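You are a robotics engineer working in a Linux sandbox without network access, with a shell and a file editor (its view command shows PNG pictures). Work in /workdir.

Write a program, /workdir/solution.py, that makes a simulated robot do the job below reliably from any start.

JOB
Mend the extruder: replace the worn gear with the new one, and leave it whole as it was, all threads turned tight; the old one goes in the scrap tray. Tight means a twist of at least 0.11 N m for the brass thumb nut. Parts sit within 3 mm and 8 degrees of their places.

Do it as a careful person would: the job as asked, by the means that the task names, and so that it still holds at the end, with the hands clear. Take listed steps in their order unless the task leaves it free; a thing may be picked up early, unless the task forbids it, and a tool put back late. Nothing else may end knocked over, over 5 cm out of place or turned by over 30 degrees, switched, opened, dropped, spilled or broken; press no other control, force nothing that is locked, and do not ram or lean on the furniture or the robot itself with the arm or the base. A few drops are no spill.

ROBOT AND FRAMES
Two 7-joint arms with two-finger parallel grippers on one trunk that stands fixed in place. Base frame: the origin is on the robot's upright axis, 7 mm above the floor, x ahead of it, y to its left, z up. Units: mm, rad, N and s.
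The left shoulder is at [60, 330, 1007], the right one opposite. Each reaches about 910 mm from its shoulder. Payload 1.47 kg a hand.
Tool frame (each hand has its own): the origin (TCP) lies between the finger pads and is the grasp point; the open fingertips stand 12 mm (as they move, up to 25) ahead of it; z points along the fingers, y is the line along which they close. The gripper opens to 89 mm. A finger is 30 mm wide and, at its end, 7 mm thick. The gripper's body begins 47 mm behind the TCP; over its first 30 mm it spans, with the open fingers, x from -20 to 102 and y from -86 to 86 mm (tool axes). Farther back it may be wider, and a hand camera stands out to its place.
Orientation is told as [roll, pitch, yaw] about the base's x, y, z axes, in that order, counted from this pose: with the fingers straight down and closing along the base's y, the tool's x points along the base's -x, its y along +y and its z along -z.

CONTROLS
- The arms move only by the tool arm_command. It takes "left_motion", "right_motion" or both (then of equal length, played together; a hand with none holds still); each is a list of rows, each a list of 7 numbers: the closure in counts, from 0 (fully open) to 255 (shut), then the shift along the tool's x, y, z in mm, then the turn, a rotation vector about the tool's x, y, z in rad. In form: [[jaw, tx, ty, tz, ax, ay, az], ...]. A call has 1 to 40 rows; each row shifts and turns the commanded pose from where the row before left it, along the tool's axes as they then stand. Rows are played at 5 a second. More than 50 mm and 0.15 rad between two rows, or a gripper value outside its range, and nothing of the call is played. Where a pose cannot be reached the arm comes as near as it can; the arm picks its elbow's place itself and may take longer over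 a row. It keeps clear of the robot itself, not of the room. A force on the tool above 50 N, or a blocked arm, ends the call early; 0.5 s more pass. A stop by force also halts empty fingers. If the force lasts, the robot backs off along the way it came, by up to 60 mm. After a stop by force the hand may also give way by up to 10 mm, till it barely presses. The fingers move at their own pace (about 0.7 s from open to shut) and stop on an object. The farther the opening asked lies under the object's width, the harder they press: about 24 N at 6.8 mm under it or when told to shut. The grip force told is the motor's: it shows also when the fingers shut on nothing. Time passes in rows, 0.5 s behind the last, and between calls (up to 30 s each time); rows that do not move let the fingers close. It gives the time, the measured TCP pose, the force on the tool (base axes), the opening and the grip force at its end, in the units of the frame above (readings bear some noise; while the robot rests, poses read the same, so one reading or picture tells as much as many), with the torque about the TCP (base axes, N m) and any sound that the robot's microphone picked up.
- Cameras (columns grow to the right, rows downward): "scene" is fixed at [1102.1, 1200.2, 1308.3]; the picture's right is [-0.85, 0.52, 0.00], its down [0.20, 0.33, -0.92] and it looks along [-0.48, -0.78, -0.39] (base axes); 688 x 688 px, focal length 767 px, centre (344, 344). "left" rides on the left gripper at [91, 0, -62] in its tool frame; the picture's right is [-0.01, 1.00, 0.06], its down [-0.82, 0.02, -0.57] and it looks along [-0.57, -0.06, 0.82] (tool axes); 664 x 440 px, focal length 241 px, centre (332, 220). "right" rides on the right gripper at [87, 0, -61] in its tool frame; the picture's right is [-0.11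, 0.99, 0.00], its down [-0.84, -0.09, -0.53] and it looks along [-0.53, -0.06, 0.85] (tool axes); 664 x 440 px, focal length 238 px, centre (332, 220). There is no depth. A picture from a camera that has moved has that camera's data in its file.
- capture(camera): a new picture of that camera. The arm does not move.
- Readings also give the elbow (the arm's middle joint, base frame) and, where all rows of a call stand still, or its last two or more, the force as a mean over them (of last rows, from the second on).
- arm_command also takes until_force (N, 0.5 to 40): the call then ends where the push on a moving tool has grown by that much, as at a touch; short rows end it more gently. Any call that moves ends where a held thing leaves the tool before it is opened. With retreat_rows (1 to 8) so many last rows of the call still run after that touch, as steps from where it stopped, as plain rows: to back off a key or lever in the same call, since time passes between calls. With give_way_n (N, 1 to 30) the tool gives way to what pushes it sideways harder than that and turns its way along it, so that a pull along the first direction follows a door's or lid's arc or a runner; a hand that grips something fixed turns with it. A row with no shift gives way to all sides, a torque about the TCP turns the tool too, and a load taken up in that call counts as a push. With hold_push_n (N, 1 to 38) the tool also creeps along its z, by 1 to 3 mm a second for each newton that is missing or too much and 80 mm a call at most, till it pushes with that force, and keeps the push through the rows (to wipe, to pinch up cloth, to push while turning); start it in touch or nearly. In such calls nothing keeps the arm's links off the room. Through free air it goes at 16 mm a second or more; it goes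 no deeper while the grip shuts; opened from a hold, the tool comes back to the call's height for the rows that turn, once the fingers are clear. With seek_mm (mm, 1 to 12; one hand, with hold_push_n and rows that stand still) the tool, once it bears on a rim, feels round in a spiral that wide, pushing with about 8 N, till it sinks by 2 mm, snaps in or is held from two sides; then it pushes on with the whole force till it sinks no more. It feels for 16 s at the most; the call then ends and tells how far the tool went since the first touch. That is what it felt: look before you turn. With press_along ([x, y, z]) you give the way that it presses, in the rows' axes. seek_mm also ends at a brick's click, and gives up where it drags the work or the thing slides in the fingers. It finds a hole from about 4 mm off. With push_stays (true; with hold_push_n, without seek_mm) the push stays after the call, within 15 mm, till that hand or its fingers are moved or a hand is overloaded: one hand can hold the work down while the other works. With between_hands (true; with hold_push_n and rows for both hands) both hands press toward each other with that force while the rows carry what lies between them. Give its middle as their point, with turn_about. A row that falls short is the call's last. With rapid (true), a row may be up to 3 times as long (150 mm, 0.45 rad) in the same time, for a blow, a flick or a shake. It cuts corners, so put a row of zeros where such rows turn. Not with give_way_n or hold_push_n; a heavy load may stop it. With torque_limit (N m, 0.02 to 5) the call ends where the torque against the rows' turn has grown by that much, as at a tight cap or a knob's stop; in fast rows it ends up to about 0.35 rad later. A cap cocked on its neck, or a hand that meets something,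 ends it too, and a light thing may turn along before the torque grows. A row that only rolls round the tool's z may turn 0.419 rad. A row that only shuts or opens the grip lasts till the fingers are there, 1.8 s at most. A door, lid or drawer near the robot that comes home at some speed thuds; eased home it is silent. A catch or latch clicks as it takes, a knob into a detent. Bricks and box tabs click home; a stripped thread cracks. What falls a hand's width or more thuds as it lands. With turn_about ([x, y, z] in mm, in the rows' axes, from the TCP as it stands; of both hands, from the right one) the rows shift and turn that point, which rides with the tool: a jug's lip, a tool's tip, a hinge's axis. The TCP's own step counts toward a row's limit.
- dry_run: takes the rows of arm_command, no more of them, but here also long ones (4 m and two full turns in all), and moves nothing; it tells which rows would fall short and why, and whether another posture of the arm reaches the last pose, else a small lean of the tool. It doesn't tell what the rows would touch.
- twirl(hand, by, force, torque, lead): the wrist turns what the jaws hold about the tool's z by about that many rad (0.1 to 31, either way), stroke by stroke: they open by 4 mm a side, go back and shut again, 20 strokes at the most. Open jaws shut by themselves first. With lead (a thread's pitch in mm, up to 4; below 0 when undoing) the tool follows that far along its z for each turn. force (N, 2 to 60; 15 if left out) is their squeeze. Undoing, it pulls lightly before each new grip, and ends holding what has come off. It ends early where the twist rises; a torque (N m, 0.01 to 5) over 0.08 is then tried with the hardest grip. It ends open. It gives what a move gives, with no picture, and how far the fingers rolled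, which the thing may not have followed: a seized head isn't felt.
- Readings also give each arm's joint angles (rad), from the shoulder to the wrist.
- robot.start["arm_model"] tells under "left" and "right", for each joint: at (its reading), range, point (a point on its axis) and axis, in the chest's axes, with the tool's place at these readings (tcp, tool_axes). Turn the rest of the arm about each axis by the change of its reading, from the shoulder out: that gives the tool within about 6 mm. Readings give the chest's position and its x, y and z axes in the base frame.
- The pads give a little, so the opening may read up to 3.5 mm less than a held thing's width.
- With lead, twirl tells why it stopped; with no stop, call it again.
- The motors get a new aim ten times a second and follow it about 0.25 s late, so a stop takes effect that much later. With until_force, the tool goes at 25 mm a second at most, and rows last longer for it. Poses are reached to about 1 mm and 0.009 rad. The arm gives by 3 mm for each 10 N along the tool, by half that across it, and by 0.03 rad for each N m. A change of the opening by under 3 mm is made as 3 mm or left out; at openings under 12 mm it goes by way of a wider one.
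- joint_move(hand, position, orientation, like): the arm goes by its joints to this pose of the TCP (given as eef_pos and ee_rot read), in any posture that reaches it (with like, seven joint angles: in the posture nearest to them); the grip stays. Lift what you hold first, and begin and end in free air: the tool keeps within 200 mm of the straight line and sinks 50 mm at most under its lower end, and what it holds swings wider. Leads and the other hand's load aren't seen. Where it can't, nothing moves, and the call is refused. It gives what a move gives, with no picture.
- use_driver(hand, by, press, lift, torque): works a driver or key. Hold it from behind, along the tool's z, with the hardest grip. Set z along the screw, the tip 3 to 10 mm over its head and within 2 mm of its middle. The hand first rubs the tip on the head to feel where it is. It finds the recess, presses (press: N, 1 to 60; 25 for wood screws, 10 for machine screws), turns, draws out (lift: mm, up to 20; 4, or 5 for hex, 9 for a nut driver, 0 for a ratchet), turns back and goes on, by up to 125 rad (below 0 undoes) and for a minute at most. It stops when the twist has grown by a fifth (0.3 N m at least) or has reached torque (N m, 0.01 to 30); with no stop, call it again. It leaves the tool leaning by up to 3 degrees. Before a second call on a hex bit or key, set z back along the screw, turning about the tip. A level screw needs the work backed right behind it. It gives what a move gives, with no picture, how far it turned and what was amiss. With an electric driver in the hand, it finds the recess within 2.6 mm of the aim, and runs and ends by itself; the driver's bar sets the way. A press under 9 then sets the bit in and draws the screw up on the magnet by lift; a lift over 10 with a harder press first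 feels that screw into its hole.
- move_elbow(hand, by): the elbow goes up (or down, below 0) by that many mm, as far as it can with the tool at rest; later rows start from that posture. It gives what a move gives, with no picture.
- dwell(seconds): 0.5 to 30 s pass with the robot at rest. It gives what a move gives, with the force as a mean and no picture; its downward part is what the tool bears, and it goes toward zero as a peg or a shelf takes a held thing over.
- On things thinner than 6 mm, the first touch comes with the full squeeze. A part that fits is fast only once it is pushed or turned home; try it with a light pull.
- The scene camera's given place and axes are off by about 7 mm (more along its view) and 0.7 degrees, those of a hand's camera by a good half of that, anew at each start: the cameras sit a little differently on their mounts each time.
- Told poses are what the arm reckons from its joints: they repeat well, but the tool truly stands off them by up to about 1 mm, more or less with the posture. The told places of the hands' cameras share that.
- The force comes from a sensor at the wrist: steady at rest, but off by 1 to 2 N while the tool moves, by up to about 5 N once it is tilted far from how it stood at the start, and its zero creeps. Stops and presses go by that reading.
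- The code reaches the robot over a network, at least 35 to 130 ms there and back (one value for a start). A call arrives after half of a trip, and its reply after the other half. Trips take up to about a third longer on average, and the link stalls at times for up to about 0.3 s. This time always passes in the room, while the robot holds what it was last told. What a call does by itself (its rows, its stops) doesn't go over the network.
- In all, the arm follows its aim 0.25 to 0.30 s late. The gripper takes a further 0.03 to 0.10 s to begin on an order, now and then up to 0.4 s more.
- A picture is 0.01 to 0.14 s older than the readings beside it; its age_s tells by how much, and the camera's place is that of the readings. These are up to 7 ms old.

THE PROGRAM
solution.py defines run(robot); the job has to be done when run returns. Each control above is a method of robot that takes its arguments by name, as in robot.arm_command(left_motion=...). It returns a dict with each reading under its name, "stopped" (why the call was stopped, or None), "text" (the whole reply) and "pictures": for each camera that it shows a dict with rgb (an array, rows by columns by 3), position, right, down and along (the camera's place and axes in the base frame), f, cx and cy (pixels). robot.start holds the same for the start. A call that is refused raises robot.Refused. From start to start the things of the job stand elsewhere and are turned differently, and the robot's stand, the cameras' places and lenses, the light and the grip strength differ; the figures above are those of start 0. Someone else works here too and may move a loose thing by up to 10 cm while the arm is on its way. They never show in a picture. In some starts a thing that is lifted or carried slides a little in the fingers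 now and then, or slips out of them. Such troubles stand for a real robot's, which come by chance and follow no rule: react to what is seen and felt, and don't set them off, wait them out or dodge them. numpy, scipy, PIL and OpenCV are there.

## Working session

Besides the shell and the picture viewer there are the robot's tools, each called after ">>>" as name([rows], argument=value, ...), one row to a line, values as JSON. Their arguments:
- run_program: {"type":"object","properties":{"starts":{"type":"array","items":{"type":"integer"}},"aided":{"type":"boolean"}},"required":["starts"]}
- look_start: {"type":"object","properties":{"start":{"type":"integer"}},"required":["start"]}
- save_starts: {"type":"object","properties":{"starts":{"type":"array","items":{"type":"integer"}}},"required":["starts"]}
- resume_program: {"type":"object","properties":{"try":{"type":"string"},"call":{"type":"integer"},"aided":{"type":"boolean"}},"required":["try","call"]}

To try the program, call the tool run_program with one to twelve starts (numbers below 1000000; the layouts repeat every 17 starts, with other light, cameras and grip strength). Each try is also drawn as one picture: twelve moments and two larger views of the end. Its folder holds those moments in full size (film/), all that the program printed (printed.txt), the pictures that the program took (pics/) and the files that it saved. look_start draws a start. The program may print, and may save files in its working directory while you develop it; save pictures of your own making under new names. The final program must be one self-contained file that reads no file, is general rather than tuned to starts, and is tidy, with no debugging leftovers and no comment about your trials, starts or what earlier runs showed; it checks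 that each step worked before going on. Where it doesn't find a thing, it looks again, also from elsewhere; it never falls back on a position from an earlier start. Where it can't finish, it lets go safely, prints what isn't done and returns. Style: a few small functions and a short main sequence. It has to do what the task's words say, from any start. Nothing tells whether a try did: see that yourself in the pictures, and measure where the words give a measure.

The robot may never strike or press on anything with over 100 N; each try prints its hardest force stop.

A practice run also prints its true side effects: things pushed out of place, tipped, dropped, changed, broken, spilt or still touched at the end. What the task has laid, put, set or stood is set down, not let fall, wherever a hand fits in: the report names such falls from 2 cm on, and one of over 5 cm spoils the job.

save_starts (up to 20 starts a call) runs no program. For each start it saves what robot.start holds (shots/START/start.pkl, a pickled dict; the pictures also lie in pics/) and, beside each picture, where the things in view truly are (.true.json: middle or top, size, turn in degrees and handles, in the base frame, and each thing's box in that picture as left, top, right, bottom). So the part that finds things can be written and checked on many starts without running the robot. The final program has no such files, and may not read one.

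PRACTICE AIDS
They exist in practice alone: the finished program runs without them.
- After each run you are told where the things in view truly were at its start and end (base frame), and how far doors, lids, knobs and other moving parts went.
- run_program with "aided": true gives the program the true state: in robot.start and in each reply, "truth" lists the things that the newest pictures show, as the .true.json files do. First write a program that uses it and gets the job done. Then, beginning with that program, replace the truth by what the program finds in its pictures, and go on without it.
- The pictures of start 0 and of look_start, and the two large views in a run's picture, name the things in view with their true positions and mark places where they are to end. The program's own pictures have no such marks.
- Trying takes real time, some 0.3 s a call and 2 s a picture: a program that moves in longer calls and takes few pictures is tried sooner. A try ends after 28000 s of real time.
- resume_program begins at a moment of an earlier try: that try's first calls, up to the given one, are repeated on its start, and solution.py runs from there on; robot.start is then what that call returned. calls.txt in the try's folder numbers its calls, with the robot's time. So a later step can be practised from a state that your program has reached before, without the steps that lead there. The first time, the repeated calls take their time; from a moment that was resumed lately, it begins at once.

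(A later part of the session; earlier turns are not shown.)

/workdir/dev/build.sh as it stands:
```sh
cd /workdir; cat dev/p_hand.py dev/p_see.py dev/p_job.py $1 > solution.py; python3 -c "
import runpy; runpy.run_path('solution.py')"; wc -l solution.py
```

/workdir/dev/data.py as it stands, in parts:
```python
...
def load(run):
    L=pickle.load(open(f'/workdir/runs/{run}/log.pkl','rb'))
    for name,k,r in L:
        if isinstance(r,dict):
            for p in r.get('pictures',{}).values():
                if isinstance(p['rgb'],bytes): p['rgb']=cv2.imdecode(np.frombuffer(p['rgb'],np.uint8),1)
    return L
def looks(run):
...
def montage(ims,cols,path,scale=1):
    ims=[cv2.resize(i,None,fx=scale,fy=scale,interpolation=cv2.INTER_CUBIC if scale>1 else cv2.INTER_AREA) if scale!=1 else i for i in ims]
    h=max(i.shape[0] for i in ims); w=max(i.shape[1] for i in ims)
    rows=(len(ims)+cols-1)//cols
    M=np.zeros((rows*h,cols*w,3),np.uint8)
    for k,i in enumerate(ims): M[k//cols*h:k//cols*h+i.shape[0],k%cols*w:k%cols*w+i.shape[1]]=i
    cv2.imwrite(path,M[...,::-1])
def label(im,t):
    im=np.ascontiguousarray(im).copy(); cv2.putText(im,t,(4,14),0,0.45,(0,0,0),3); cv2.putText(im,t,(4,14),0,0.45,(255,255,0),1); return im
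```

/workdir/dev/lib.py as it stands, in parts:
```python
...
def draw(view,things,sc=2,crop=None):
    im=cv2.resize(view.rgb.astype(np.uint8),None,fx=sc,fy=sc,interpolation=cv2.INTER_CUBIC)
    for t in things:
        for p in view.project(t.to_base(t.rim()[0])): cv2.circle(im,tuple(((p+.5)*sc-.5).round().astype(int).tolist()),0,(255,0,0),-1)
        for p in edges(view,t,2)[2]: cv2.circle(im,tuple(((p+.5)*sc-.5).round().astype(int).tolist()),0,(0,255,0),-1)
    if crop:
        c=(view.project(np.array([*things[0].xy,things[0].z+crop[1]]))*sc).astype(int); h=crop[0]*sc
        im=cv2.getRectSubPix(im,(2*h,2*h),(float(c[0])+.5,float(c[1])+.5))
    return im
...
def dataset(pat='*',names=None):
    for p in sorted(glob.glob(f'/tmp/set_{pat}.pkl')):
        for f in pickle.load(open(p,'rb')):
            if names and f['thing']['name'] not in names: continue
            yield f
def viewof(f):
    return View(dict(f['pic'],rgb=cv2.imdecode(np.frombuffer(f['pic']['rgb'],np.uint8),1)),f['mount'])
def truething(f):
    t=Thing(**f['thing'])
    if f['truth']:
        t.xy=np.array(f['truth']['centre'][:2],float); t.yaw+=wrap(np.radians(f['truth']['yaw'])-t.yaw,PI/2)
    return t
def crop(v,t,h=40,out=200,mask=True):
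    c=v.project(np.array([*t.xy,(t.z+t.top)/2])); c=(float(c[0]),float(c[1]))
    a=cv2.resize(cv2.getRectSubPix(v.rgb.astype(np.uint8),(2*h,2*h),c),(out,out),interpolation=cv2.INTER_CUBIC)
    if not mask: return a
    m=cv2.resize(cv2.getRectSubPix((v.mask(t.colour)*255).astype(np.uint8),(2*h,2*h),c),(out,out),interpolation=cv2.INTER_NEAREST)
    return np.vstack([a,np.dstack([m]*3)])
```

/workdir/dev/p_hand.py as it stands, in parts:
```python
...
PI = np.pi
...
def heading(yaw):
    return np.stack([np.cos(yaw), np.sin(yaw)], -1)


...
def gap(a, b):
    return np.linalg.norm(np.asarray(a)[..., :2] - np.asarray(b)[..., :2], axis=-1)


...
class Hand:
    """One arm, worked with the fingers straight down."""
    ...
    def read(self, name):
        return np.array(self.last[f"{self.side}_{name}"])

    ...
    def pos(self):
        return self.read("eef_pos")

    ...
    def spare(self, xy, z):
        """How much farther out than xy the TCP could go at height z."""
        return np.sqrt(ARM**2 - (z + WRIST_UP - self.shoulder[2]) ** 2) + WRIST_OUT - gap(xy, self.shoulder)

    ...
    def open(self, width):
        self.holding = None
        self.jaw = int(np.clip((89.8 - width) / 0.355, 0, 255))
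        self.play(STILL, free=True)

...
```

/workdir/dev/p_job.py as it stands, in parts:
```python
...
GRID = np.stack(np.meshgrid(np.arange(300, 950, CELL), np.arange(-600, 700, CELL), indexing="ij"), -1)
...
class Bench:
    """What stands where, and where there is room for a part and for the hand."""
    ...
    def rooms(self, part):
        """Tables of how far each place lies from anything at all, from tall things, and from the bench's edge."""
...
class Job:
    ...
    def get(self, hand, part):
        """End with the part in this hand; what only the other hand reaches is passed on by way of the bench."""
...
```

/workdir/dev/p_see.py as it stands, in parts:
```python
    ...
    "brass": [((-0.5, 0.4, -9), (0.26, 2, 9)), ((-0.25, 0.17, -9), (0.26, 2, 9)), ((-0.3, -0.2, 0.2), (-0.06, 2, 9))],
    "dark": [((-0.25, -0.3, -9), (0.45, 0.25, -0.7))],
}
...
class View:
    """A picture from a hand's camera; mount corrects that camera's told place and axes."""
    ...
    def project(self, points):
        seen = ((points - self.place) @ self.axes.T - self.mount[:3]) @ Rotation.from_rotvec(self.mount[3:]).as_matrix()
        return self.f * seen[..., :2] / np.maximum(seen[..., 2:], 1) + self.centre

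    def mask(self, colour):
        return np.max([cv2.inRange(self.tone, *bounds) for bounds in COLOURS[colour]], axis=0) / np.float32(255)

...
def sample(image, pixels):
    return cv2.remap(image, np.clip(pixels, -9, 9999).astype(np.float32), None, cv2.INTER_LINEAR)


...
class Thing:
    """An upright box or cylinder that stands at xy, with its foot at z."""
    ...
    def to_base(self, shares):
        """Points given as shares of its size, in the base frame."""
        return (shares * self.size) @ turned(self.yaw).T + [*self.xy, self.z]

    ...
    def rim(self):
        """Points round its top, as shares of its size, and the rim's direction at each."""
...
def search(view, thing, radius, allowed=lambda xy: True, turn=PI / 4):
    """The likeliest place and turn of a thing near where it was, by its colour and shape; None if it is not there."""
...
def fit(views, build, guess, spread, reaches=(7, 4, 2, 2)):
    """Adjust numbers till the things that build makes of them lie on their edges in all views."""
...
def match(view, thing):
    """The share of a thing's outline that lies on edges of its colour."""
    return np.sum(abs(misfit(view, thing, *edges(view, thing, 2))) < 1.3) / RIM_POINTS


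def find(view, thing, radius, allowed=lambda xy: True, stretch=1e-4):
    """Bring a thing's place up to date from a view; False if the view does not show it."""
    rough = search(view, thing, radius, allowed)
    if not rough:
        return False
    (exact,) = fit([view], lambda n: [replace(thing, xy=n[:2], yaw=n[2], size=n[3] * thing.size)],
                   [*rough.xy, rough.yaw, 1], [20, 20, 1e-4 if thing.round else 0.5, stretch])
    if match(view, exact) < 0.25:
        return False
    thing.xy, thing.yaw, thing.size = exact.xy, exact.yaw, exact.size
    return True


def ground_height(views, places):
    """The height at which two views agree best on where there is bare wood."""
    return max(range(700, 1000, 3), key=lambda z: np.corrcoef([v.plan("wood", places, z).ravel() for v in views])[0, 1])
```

View /workdir/out/a.png

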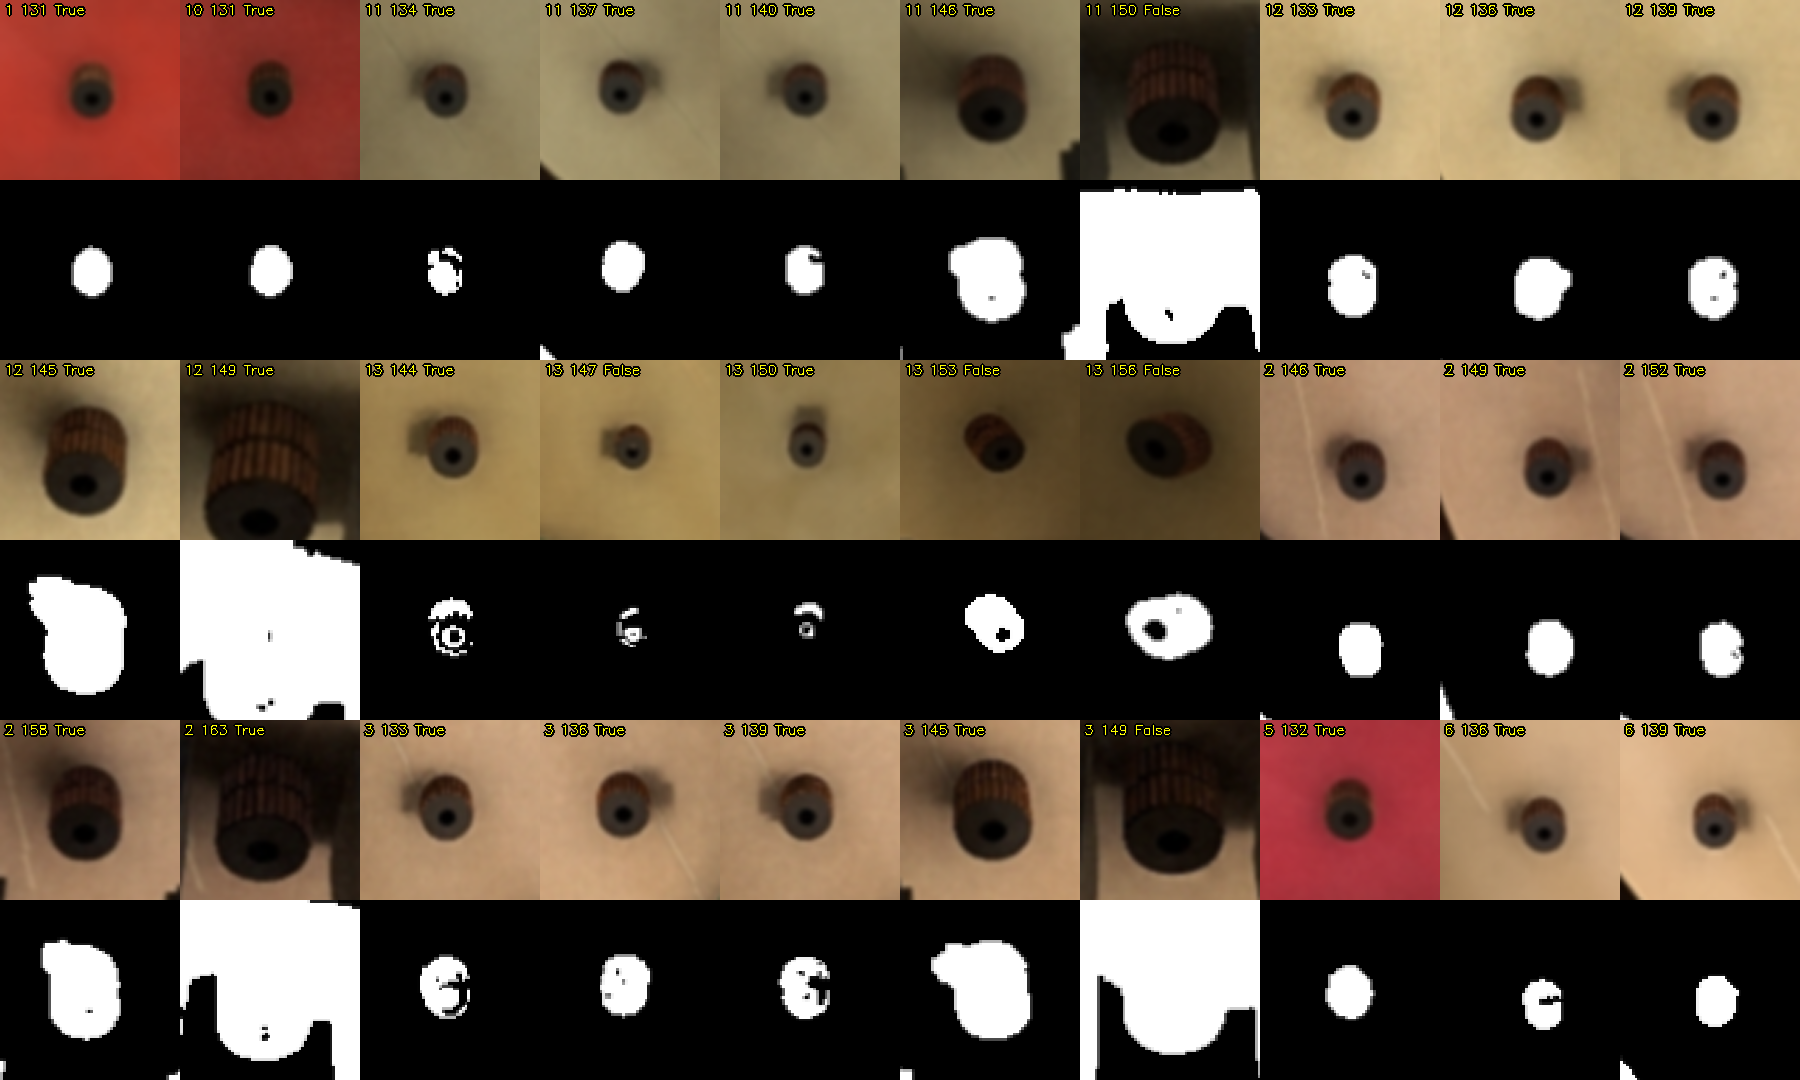

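View /workdir/out/b.png

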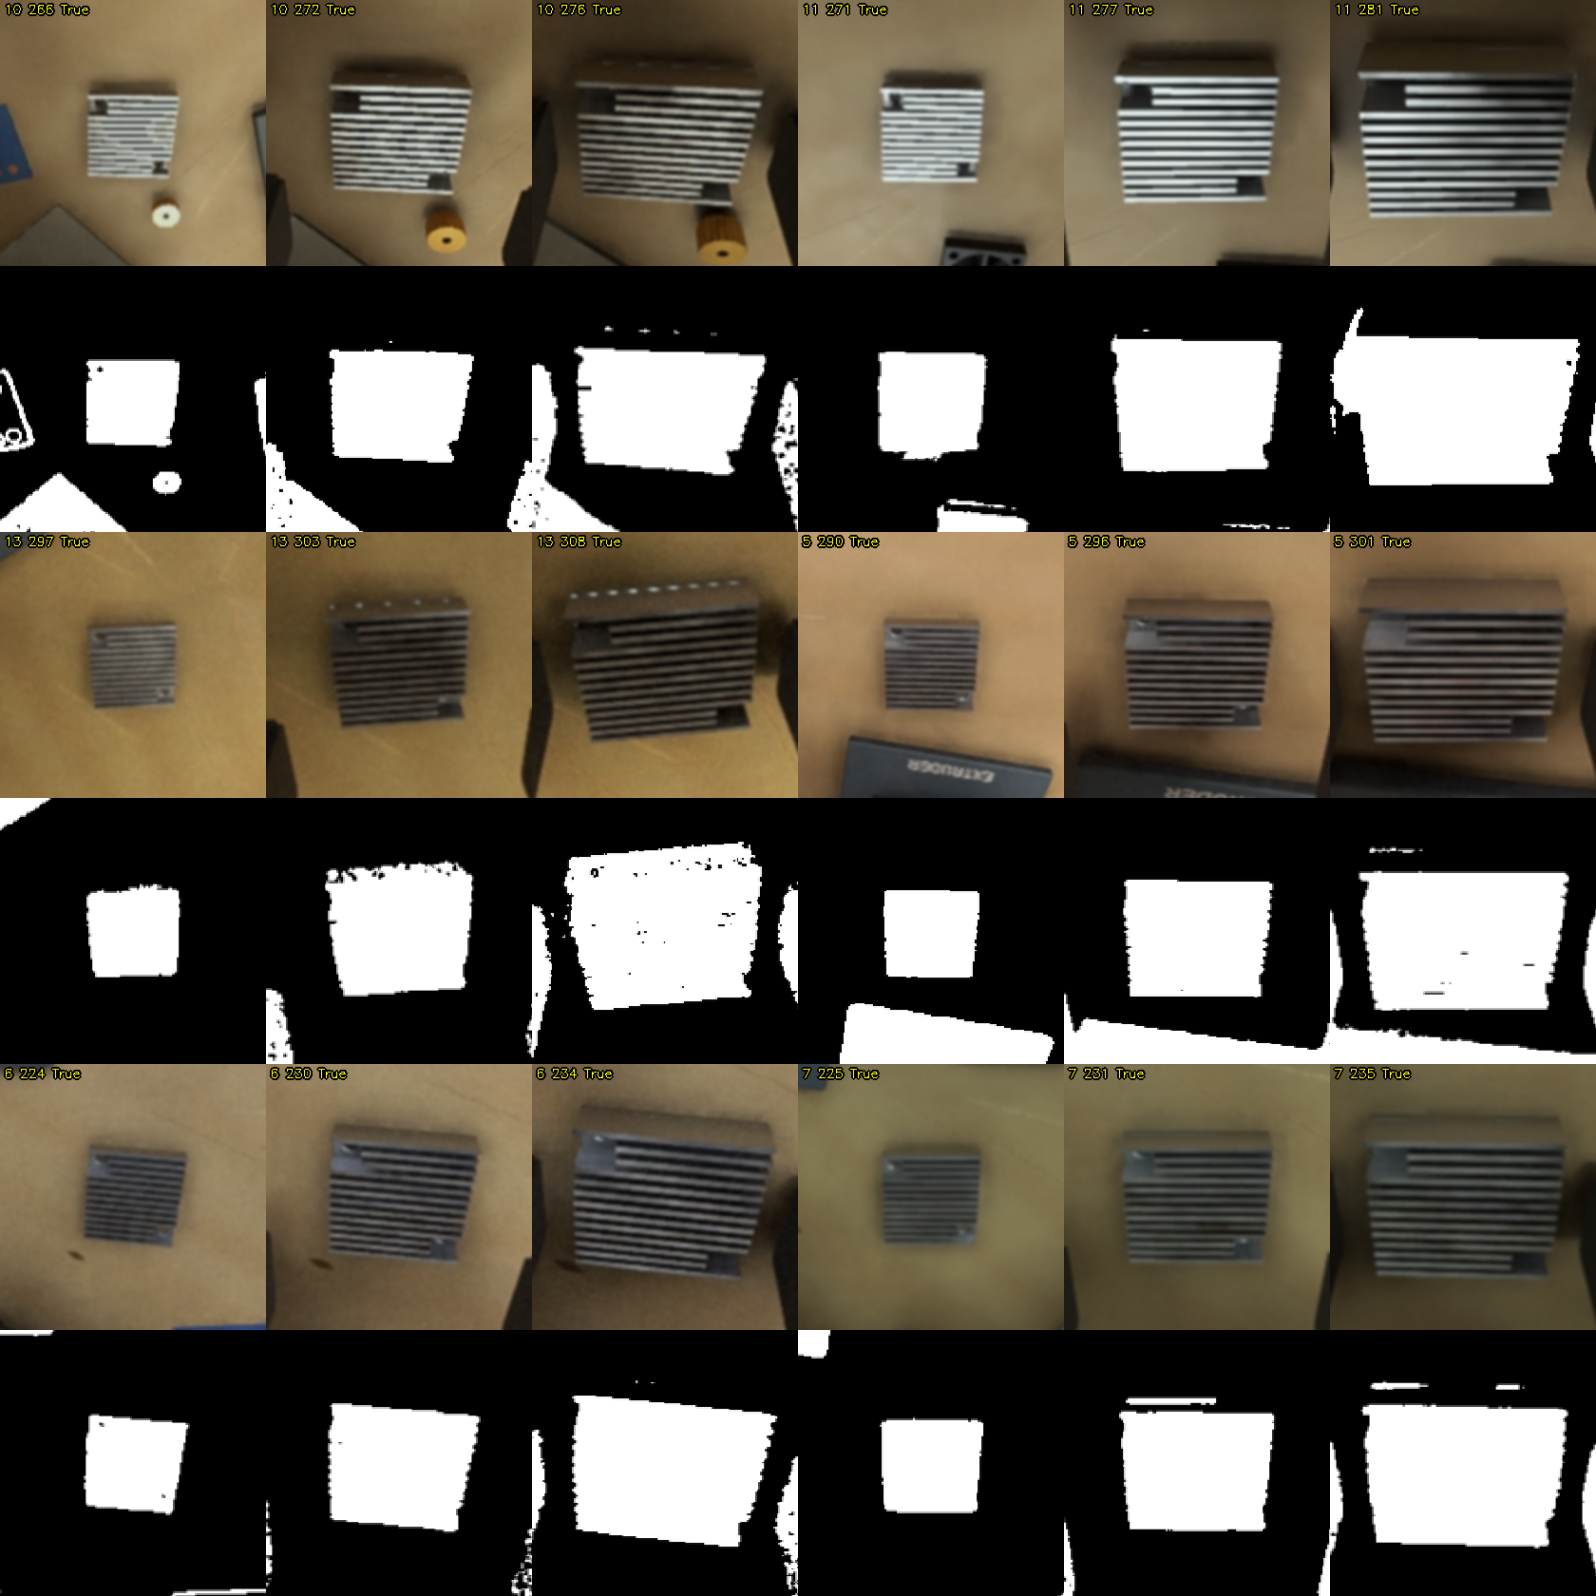

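```bash
cd /workdir; cat > /tmp/s3.py <<'E'
exec(open('/workdir/dev/lib.py').read())
cnt={}
for f in dataset(names=['worn gear']):
    if not f['ok'] or not f['truth'] or gap(f['xy'],f['truth']['centre'])>7: continue
    cnt[f['run']]=cnt.get(f['run'],0)+1
    if cnt[f['run']]>5: continue
    v=viewof(f); t=Thing(**f['thing']); t.xy=f['xy']
    a=np.linspace(0,2*PI,24,endpoint=False)
    top=np.c_[t.xy+heading(a)*5,np.full(24,t.top)]
    b=np.arctan2(*(v.place[:2]-t.xy)[::-1])+np.linspace(-.7,.7,24)
    side=np.c_[t.xy+heading(b)*7.3,np.full(24,t.z+8)]
    ring=np.c_[t.xy+heading(b*1.0+np.linspace(-.9,.9,24))*11,np.full(24,t.z)]
    g=lambda P:sample(v.tone,v.project(P)[None])[0]
    r=g(ring); r=r[np.argsort(r[:,2])[:6]]
    print(f['run'][9:],f['n'],int(f['place'][2]-t.z),'top',np.median(g(top),0).round(2),'side',np.median(g(side),0).round(2),'shadow',np.median(r,0).round(2))
E
python3 /tmp/s3.py
```

```text
1 131 218 top [ 0.09 -0.12 -1.26] side [ 0.39  0.06 -0.97] shadow [ 0.85 -0.1  -0.75]
11 134 218 top [-0.04 -0.15 -0.72] side [ 0.22 -0.01 -0.75] shadow [-0.   -0.02 -0.28]
11 137 219 top [-0.03 -0.13 -0.8 ] side [ 0.23  0.05 -1.2 ] shadow [ 0.02 -0.02 -0.47]
11 140 219 top [-0.04 -0.15 -0.77] side [ 0.22  0.02 -0.83] shadow [-0.   -0.02 -0.25]
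11 146 132 top [-0.01 -0.13 -1.13] side [ 0.26 -0.04 -0.96] shadow [ 0.02  0.01 -0.64]
11 164 214 top [ 0.07 -0.16 -0.96] side [ 0.45 -0.15 -1.23] shadow [ 0.71 -0.28 -0.84]
12 133 218 top [-0.03 -0.15 -0.81] side [ 0.27  0.12 -0.91] shadow [ 0.04  0.02 -0.47]
12 136 219 top [-0.03 -0.13 -0.86] side [ 0.29  0.13 -1.14] shadow [ 0.03  0.02 -0.62]
12 139 218 top [-0.02 -0.16 -0.83] side [ 0.28  0.1  -0.91] shadow [ 0.02  0.01 -0.43]
12 145 135 top [ 0.01 -0.11 -1.26] side [ 0.29  0.13 -1.16] shadow [ 0.05  0.05 -0.93]
12 154 219 top [-0.03 -0.15 -0.81] side [ 0.27  0.1  -1.03] shadow [ 0.02  0.01 -0.39]
13 144 224 top [-0.05 -0.22 -0.68] side [ 0.25 -0.01 -0.89] shadow [ 0.   -0.02 -0.47]
13 193 314 top [-0.02 -0.19 -1.05] side [ 0.24 -0.05 -0.85] shadow [ 0.02 -0.01 -0.22]
13 196 224 top [-0.05 -0.21 -0.74] side [ 0.31  0.04 -0.98] shadow [ 0.02 -0.02 -0.54]
13 199 225 top [-0.06 -0.21 -0.7 ] side [ 0.24 -0.01 -0.83] shadow [ 0.01 -0.03 -0.46]
13 205 135 top [-0.01 -0.17 -1.23] side [ 0.26 -0.11 -1.11] shadow [ 0.05  0.02 -0.86]
2 158 133 top [-0.07 -0.12 -1.23] side [ 0.21 -0.06 -1.2 ] shadow [ 0.03  0.02 -0.69]
2 163 92 top [-0.08 -0.1  -1.3 ] side [ 0.1  -0.11 -1.41] shadow [ 0.01 -0.06 -1.53]
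2 177 216 top [-0.04 -0.13 -0.97] side [ 0.5  -0.11 -1.3 ] shadow [ 0.56 -0.27 -0.92]
3 133 219 top [-0.05 -0.11 -0.71] side [ 0.23  0.13 -1.13] shadow [ 0.   -0.03 -0.44]
3 136 219 top [-0.05 -0.12 -0.76] side [ 0.28  0.12 -1.09] shadow [ 0.01 -0.02 -0.33]
3 139 219 top [-0.05 -0.13 -0.74] side [ 0.2   0.11 -1.11] shadow [ 0.   -0.04 -0.29]
3 145 133 top [-0.04 -0.09 -1.18] side [ 0.2   0.03 -1.22] shadow [ 0.03  0.   -0.72]
3 162 216 top [-0.02 -0.08 -0.96] side [ 0.49 -0.1  -1.21] shadow [ 0.64 -0.03 -0.81]
5 132 207 top [ 0.09 -0.17 -1.14] side [ 0.42 -0.08 -1.11] shadow [ 0.8  -0.42 -0.49]
6 139 219 top [-0.01 -0.15 -0.89] side [ 0.23  0.09 -1.02] shadow [ 0.03  0.01 -0.4 ]
7 135 214 top [-0.01 -0.14 -0.78] side [ 0.18  0.04 -0.86] shadow [ 0.02 -0.01 -0.18]
7 138 214 top [-0.   -0.15 -0.84] side [ 0.17  0.07 -0.92] shadow [ 0.03 -0.   -0.23]
7 141 214 top [-0.01 -0.14 -0.78] side [ 0.18  0.04 -0.89] shadow [ 0.02 -0.   -0.23]
7 147 131 top [ 0.   -0.11 -1.23] side [ 0.26  0.03 -1.05] shadow [ 0.05  0.02 -0.61]
```

```bash
cd /workdir; python3 - <<'E'
p='dev/p_see.py'; s=open(p).read()
s=s.replace('''    "dark": [((-0.25, -0.3, -9), (0.45, 0.25, -0.7))],''','''    "rusty": [((-0.25, -0.6, -9), (0.25, -0.05, -0.4)), ((0.1, -0.3, -9), (0.45, 0.3, -0.55))],''')
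old=s[s.index('def find(view'):s.index('def ground_height')]
new='''def find(view, thing, radius, allowed=lambda xy: True, stretch=1e-4):
    """Bring a thing's place up to date from a view; False if the view does not show it."""
    rough = search(view, thing, radius, allowed)
    if not rough:
        return False
    slant = (rough.xy - view.place[:2]) / (view.place[2] - thing.top) * thing.size[2] / 4
    guesses = [[*rough.xy + step * slant, rough.yaw, 1] for step in (0, -1, 1)]
    guesses += [[*thing.xy, thing.yaw, 1]] * int(gap(rough.xy, thing.xy) < 25)
    fits = [fit([view], lambda n: [replace(thing, xy=n[:2], yaw=n[2], size=n[3] * thing.size)],
                guess, [20, 20, 1e-4 if thing.round else 0.5, stretch])[0] for guess in guesses]
    exact = max(fits, key=lambda one: match(view, one))
    if match(view, exact) < 0.25:
        return False
    thing.xy, thing.yaw, thing.size = exact.xy, exact.yaw, exact.size
    return True


'''
s=s.replace(old,new)
open(p,'w').write(s)
p='dev/p_job.py'; s=open(p).read()
s=s.replace('"dark"','"rusty"'); open(p,'w').write(s)
E
sed -i "s/            yield f/            f['thing']['colour']=f['thing']['colour'].replace('dark','rusty'); yield f/" dev/lib.py
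cat > dev/t5.py <<'E'
exec(open('/workdir/dev/lib.py').read())
from collections import defaultdict
from multiprocessing import Pool
cv2.setNumThreads(1)
names=sys.argv[1].split(',') if len(sys.argv)>1 else None
def one(run):
  out=[]
  for f in dataset(run,names):
    if not f['truth'] or 'tray' in f['thing']['name'] or (f['run']=='015_start9' and f['n']>45): continue
    t=Thing(**f['thing']); tt=truething(f)
    if gap(t.xy,tt.xy)>f['radius'] or gap(f['place'],tt.xy)>250: continue
    if t.name=='extruder' and gap(t.xy,tt.xy)>5: t.xy=tt.xy+[2,-2]
    h=f['place'][2]-t.z; v=viewof(f)
    ok=find(v,t,f['radius'])
    e=gap(t.xy,tt.xy) if ok else 99
    out.append(((t.name,f['side'],int(np.digitize(h,[110,160,280]))),(round(float(e),1),f['run'][1:3]+'/'+f['run'][9:],f['n'],round(float(match(v,t)),2),round(float(search.best),2))))
  return out
R=defaultdict(list)
for o in Pool(2).map(one,[p[9:-4] for p in sorted(glob.glob('/tmp/set_*.pkl'))],1):
    for k,v in o: R[k].append(v)
for k in sorted(R):
    v=sorted(R[k]); print(k,len(v),'med',v[len(v)//2][0],'m',min(x[3] for x in v),'s',min(x[4] for x in v),[x[:4] for x in v if x[0]>(2 if k[1]=='left' else 4)][-8:])
E
time OMP_NUM_THREADS=1 python3 dev/t5.py
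```

```text
('cooler', 'left', 0) 8 med 1.4 m 0.56 s 0.86 [(2.4, '15/13', 308, 0.56), (6.9, '15/5', 301, 0.57), (8.1, '15/6', 295, 0.58)]
('cooler', 'left', 1) 7 med 1.4 m 0.58 s 0.96 [(4.2, '15/6', 291, 0.65), (4.4, '15/7', 231, 0.58)]
('cooler', 'left', 2) 7 med 0.7 m 0.74 s 0.96 []
('cover', 'left', 0) 4 med 0.8 m 0.76 s 0.71 []
('cover', 'left', 1) 4 med 0.9 m 0.99 s 0.82 []
('cover', 'left', 2) 4 med 1.2 m 0.98 s 0.91 []
('extruder', 'left', 2) 122 med 1.0 m 0.3 s 0.5 [(2.4, '15/7', 28, 0.76), (3.0, '15/7', 240, 0.66), (99.0, '15/6', 385, 0.62), (99.0, '15/6', 391, 0.62), (99.0, '15/6', 397, 0.64), (99.0, '15/6', 403, 0.64), (110.2, '15/6', 300, 0.3), (113.6, '15/6', 270, 0.33)]
('extruder', 'left', 3) 4 med 0.5 m 0.7 s 0.57 []
('fan', 'left', 0) 8 med 0.7 m 0.72 s 0.88 []
('fan', 'left', 1) 8 med 0.7 m 0.72 s 0.91 []
('fan', 'left', 2) 8 med 0.3 m 0.75 s 0.87 []
('new gear', 'left', 0) 29 med 0.7 m 0.91 s 0.8 []
('new gear', 'left', 1) 30 med 0.8 m 0.56 s 0.83 []
('new gear', 'left', 2) 33 med 0.8 m 0.6 s 0.92 []
('new gear', 'right', 0) 6 med 3.7 m 0.53 s 0.81 [(4.7, '15/1', 159, 0.53)]
('new gear', 'right', 1) 7 med 1.6 m 0.61 s 0.88 []
('new gear', 'right', 2) 11 med 1.9 m 0.84 s 0.95 [(4.1, '15/5', 149, 0.97)]
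('thumb nut', 'left', 0) 10 med 0.7 m 0.81 s 0.86 []
('thumb nut', 'left', 1) 42 med 0.7 m 0.52 s 0.86 [(4.2, '15/13', 51, 0.55), (5.0, '15/11', 52, 0.52)]
('thumb nut', 'left', 2) 11 med 0.7 m 0.59 s 0.9 []
('worn gear', 'left', 2) 2 med 0.8 m 0.61 s 0.94 []
('worn gear', 'right', 0) 12 med 8.3 m 0.45 s 0.66 [(7.8, '15/12', 251, 0.47), (8.0, '15/12', 149, 0.46), (8.3, '15/12', 180, 0.51), (8.4, '15/12', 236, 0.46), (8.6, '15/12', 210, 0.46), (8.9, '15/12', 165, 0.47), (9.1, '15/12', 195, 0.54), (99.0, '15/2', 163, 0.53)]
('worn gear', 'right', 1) 13 med 3.4 m 0.53 s 0.82 []
('worn gear', 'right', 2) 30 med 1.7 m 0.59 s 0.88 [(5.5, '15/12', 133, 0.64), (5.5, '15/12', 136, 0.8), (6.2, '15/12', 139, 0.59), (7.6, '15/2', 146, 0.82), (7.7, '15/2', 152, 0.88), (8.2, '15/2', 149, 0.67)]
('worn gear', 'right', 3) 3 med 2.0 m 0.6 s 0.92 []
real	0m27.643s
user	0m53.902s
sys	0m0.298s
```

```bash
cd /workdir; cat > dev/t6.py <<'E'
exec(open('/workdir/dev/lib.py').read())
ims=[]
for a in sys.argv[1:]:
    run,name,ns=a.split(':'); run='0%s_start%s'%tuple(run.split('/'))
    for f in dataset(run):
        if name in f['thing']['name'] and str(f['n']) in ns.split(','):
            v=viewof(f); t=Thing(**f['thing']); tt=truething(f)
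            if t.name=='extruder' and gap(t.xy,tt.xy)>5: t.xy=tt.xy+[2,-2]
            r=search(v,t,f['radius']); b=search.best
            ok=find(v,t,f['radius'])
            print(a,f['n'],'rough',None if r is None else (r.xy-tt.xy).round(1),round(b,2),ok,(t.xy-tt.xy).round(1),match(v,t),match(v,tt))
            h=int(np.ptp(v.project(tt.to_base(tt.rim()[0])),axis=0).max()*0.9)+10
            im=cv2.resize(draw(v,[tt if not ok else t],4,(h,t.size[2])),(400,400),interpolation=cv2.INTER_AREA)
            m=crop(v,replace(tt if not ok else t,z=t.z+t.size[2]/2),h,400)[400:]
            ims.append(label(np.vstack([im,m]),f'{run} {f["n"]}'))
montage(ims,4,'out/a.png')
E
sed -i 's/,0,(255,0,0),-1)/,sc\/\/4,(255,0,0),-1)/; s/,0,(0,255,0),-1)/,sc\/\/4,(0,255,0),-1)/' dev/lib.py
python3 dev/t6.py 15/6:extr:239,270,385 15/7:extr:240 15/13:nut:51 15/11:nut:52 15/12:worn:149 15/1:new:179
```

```text
15/6:extr:239,270,385 239 rough [ 4.  -8.4] 0.6 True [-0.7  0.5] 0.5833333333333334 0.5416666666666666
15/6:extr:239,270,385 270 rough [-55.8 102. ] 0.62 True [-56.3  98.7] 0.3333333333333333 0.4791666666666667
15/6:extr:239,270,385 385 rough None 0.5 False [ 0.2 -0.4] 0.625 0.625
15/7:extr:240 240 rough [ 2. -2.] 0.63 True [ 1.7 -2.5] 0.65625 0.65625
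15/13:nut:51 51 rough [0.1 0.4] 0.98 True [-4.2 -0.3] 0.5520833333333334 0.3229166666666667
15/11:nut:52 52 rough [-1.2 -0.5] 0.99 True [-4.3 -2.5] 0.5208333333333334 0.5520833333333334
15/12:worn:149 149 rough [ 0.7 10.6] 0.8 True [1.3 7.9] 0.4583333333333333 0.11458333333333333
15/1:new:179 179 rough [-1.2  0.5] 0.88 True [-0.3  0.6] 0.6041666666666666 0.6145833333333334
```

View /workdir/out/a.png

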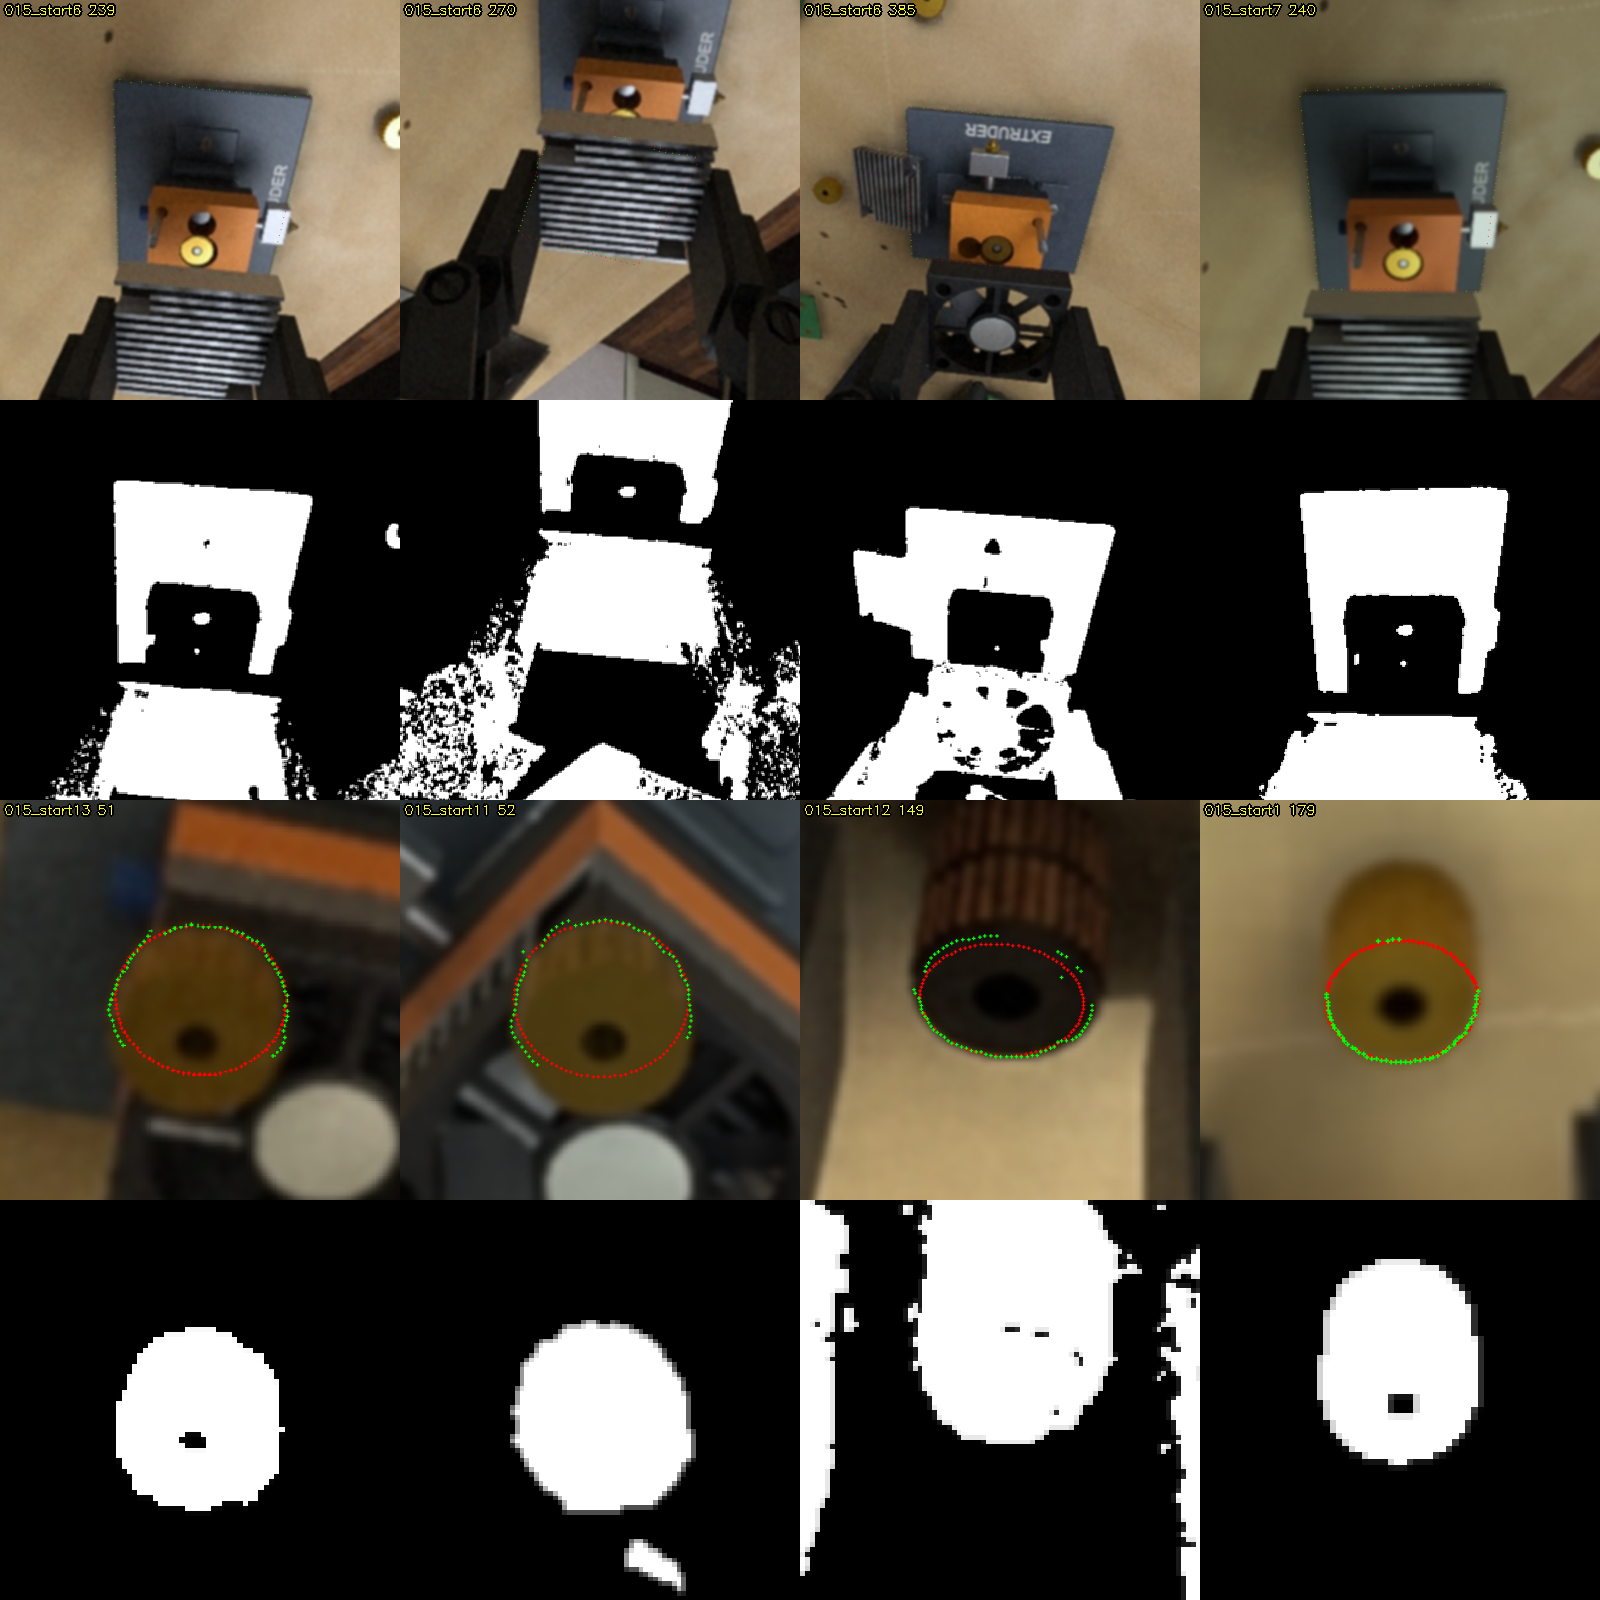

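```bash
cd /workdir; cat > dev/maps.py <<'E'
exec(open('/workdir/dev/lib.py').read())
ims=[]
class R: start=None
for d in sorted(glob.glob(f'runs/{sys.argv[1]}_*')):
    F=pickle.load(open(d+'/finds.pkl','rb')); b=Bench(); b.bare=F['bare']
    for t,q in zip([b.base,*b.trays,*b.parts],F['things']):
        for k in('size','xy','z','yaw'): setattr(t,k,q[k])
    R.start=pickle.load(open(d+'/log.pkl','rb'))[0][2]; h=Hand(R,'left'); hr=Hand(R,'right')
    low,tall,edge=b.rooms(b.new)
    im=np.zeros(low.shape+(3,),np.uint8); im[b.bare]=(200,170,110); im[(low<=0)]=(90,90,90); im[tall<=0]=(200,0,0); im[edge<=0]=(0,0,90)
    im[(low>41)&(edge>55)&(h.spare(GRID,b.high)>0)]=(0,200,0)
    im[abs(h.spare(GRID,b.high))<2]=255; im[abs(hr.spare(GRID,b.high))<2]=(0,255,255)
    ims.append(label(cv2.resize(im[::-1,::-1],None,fx=1.8,fy=1.8,interpolation=cv2.INTER_NEAREST),d))
montage(ims,3,'out/a.png')
E
python3 dev/maps.py 015
```

```text
(no output)
```

View /workdir/out/a.png

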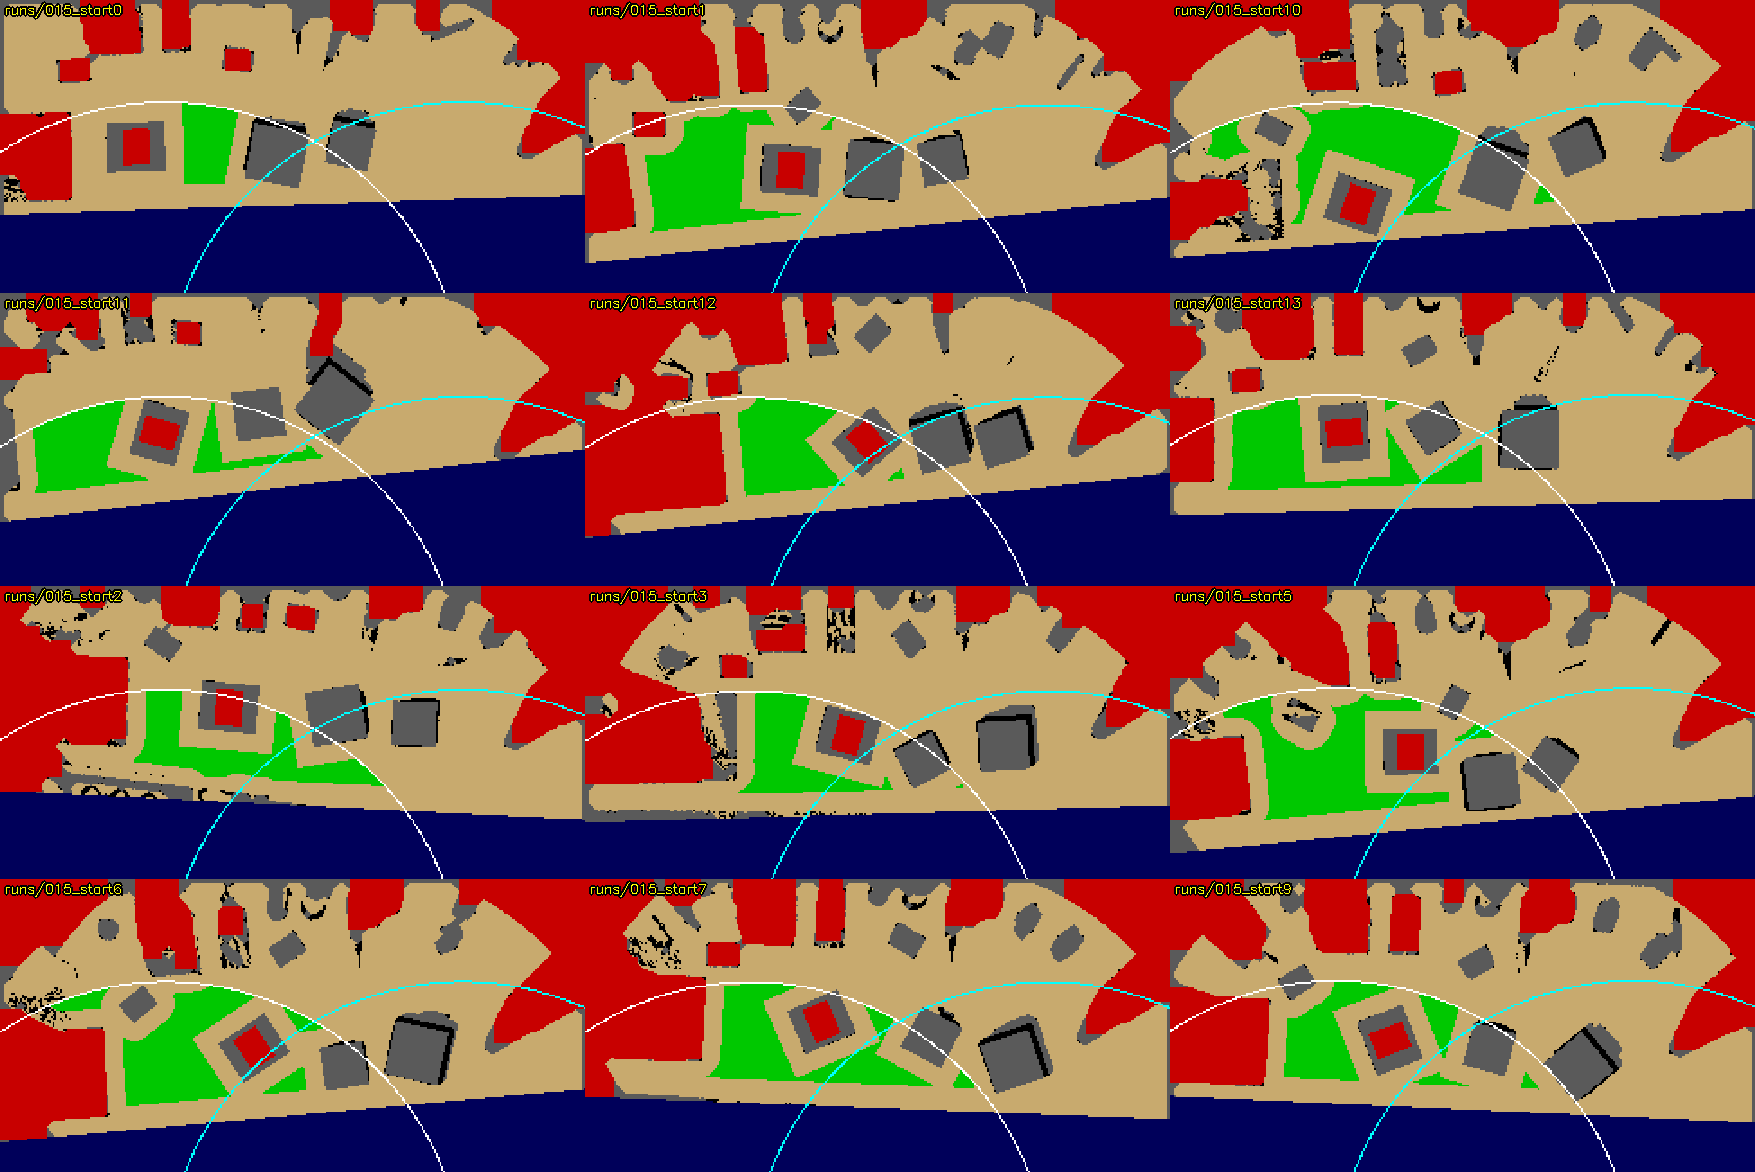

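```bash
cd /workdir; cat > dev/moved.py <<'E'
# things that moved while not in the fingers
import sys,pickle,glob,numpy as np
for d in sorted(glob.glob(f'/workdir/runs/{sys.argv[1]}*')):
    L=pickle.load(open(d+'/log.pkl','rb')); n=0; last={}; tag=''; pos={}
    for name,k,r in L:
        if name=='print':
            if r.startswith('>'): tag=r
            continue
        n+=name!='start'
        for s in('left','right'):
            if s+'_eef_pos' in r: pos[s]=np.array(r[s+'_eef_pos'])
        for t in r.get('truth',[]):
            if 'centre' not in t or 'nut' in t['name']: continue
            c=np.array(t['centre']); key=t['name']
            near=min(np.linalg.norm(p-c) for p in pos.values())
            if key in last and np.linalg.norm(c-last[key][0])>(1.9 if 'leaflet' in key or 'tray' in key else 4.5) and (min(near,last[key][2])>45 or 'tray' in key):
                print(d[14:],key,last[key][1],'->',n,last[key][0],c,t['yaw'],'hand',min(pos.values(),key=lambda p:np.linalg.norm(p-c)),tag)
            last[key]=(c,n,near)
E
python3 dev/moved.py 015; grep -h "free_spot" runs/015_start10/trace.txt
cat > /tmp/s4.py <<'E'
exec(open('/workdir/dev/lib.py').read())
st,L=looks('015_start10'); ims=[]
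for l in [L[i] for i in (0,2,3,5,7,9)]:
    v=View(l['pic'],np.zeros(6)); im=l['pic']['rgb'].copy(); m=v.mask('wood')>0; im[m]=im[m]*[0.6,1,0.6]
    ims.append(label(im,str(l['n'])))
montage(ims,3,'out/a.png',0.85)
E
python3 /tmp/s4.py
```

```text
015_start10 new gear 205 -> 206 [576.  84. 866.] [511.  57. 866.] 127.0 hand [576.3  85.  928.7] > pick:left:new gear
015_start10 extruder leaflet 347 -> 348 [502. 643. 984.] [504. 645. 984.] -87.0 hand [552.2 395.4 927.9] > pick:left:thumb nut
015_start5 gear cover 82 -> 122 [586. 164. 927.] [545. 339. 871.] -175.0 hand [ 503.3  -10.2 1014. ] > locate:left:scrap tray
015_start5 finned cooler 82 -> 122 [586. 164. 940.] [481. 140. 869.] -170.0 hand [ 503.3  -10.2 1014. ] > locate:left:scrap tray
015_start5 gear cover 253 -> 301 [545. 339. 871.] [584. 164. 927.] -91.0 hand [483.9 140.2 888.6] > pick:left:cooler
015_start6 worn gear 141 -> 170 [464.  52. 871.] [ 561. -227.  875.] 148.0 hand [ 359.5 -412.  1170.5] > locate:left:new gear
015_start6 finned cooler 412 -> 413 [616.  77. 876.] [617.  71. 875.] -55.0 hand [574.1 133.9 966. ] > put_on:fan
015_start9 extruder leaflet 95 -> 96 [599. 694. 989.] [630. 686. 989.] -87.0 hand [ 584.6  527.6 1013. ] > pick:left:thumb nut
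015_start9 extruder leaflet 98 -> 99 [630. 686. 989.] [635. 687. 989.] -86.0 hand [584.6 527.5 993. ] > pick:left:thumb nut
015_start9 extruder leaflet 104 -> 105 [635. 687. 989.] [650. 692. 989.] -83.0 hand [ 612.4  535.7 1014. ] > pick:left:thumb nut
015_start9 extruder leaflet 107 -> 108 [650. 692. 989.] [653. 693. 989.] -82.0 hand [612.  536.  996.6] > pick:left:thumb nut
015_start9 extruder leaflet 113 -> 114 [653. 693. 989.] [667. 694. 989.] -79.0 hand [ 640.9  537.  1013.8] > pick:left:thumb nut
015_start9 extruder leaflet 116 -> 117 [667. 694. 989.] [671. 695. 989.] -79.0 hand [640.8 536.3 994.6] > pick:left:thumb nut
015_start9 extruder leaflet 122 -> 123 [671. 695. 989.] [683. 695. 989.] -76.0 hand [ 668.9  537.7 1012.7] > pick:left:thumb nut
015_start9 extruder leaflet 125 -> 126 [683. 695. 989.] [685. 695. 989.] -76.0 hand [ 669.8  537.8 1003.8] > pick:left:thumb nut
[39] < free_spot:thumb nut [600. 244.] -3.44
[59] < free_spot:thumb nut [552. 396.] -3.49
[74] < free_spot:fan [576. 180.] -4.25
[89] < free_spot:cooler [608. 380.] -3.88
[104] < free_spot:cover [512. 132.] -5.75
[189] < free_spot:new gear [576.  84.] -5.01
```

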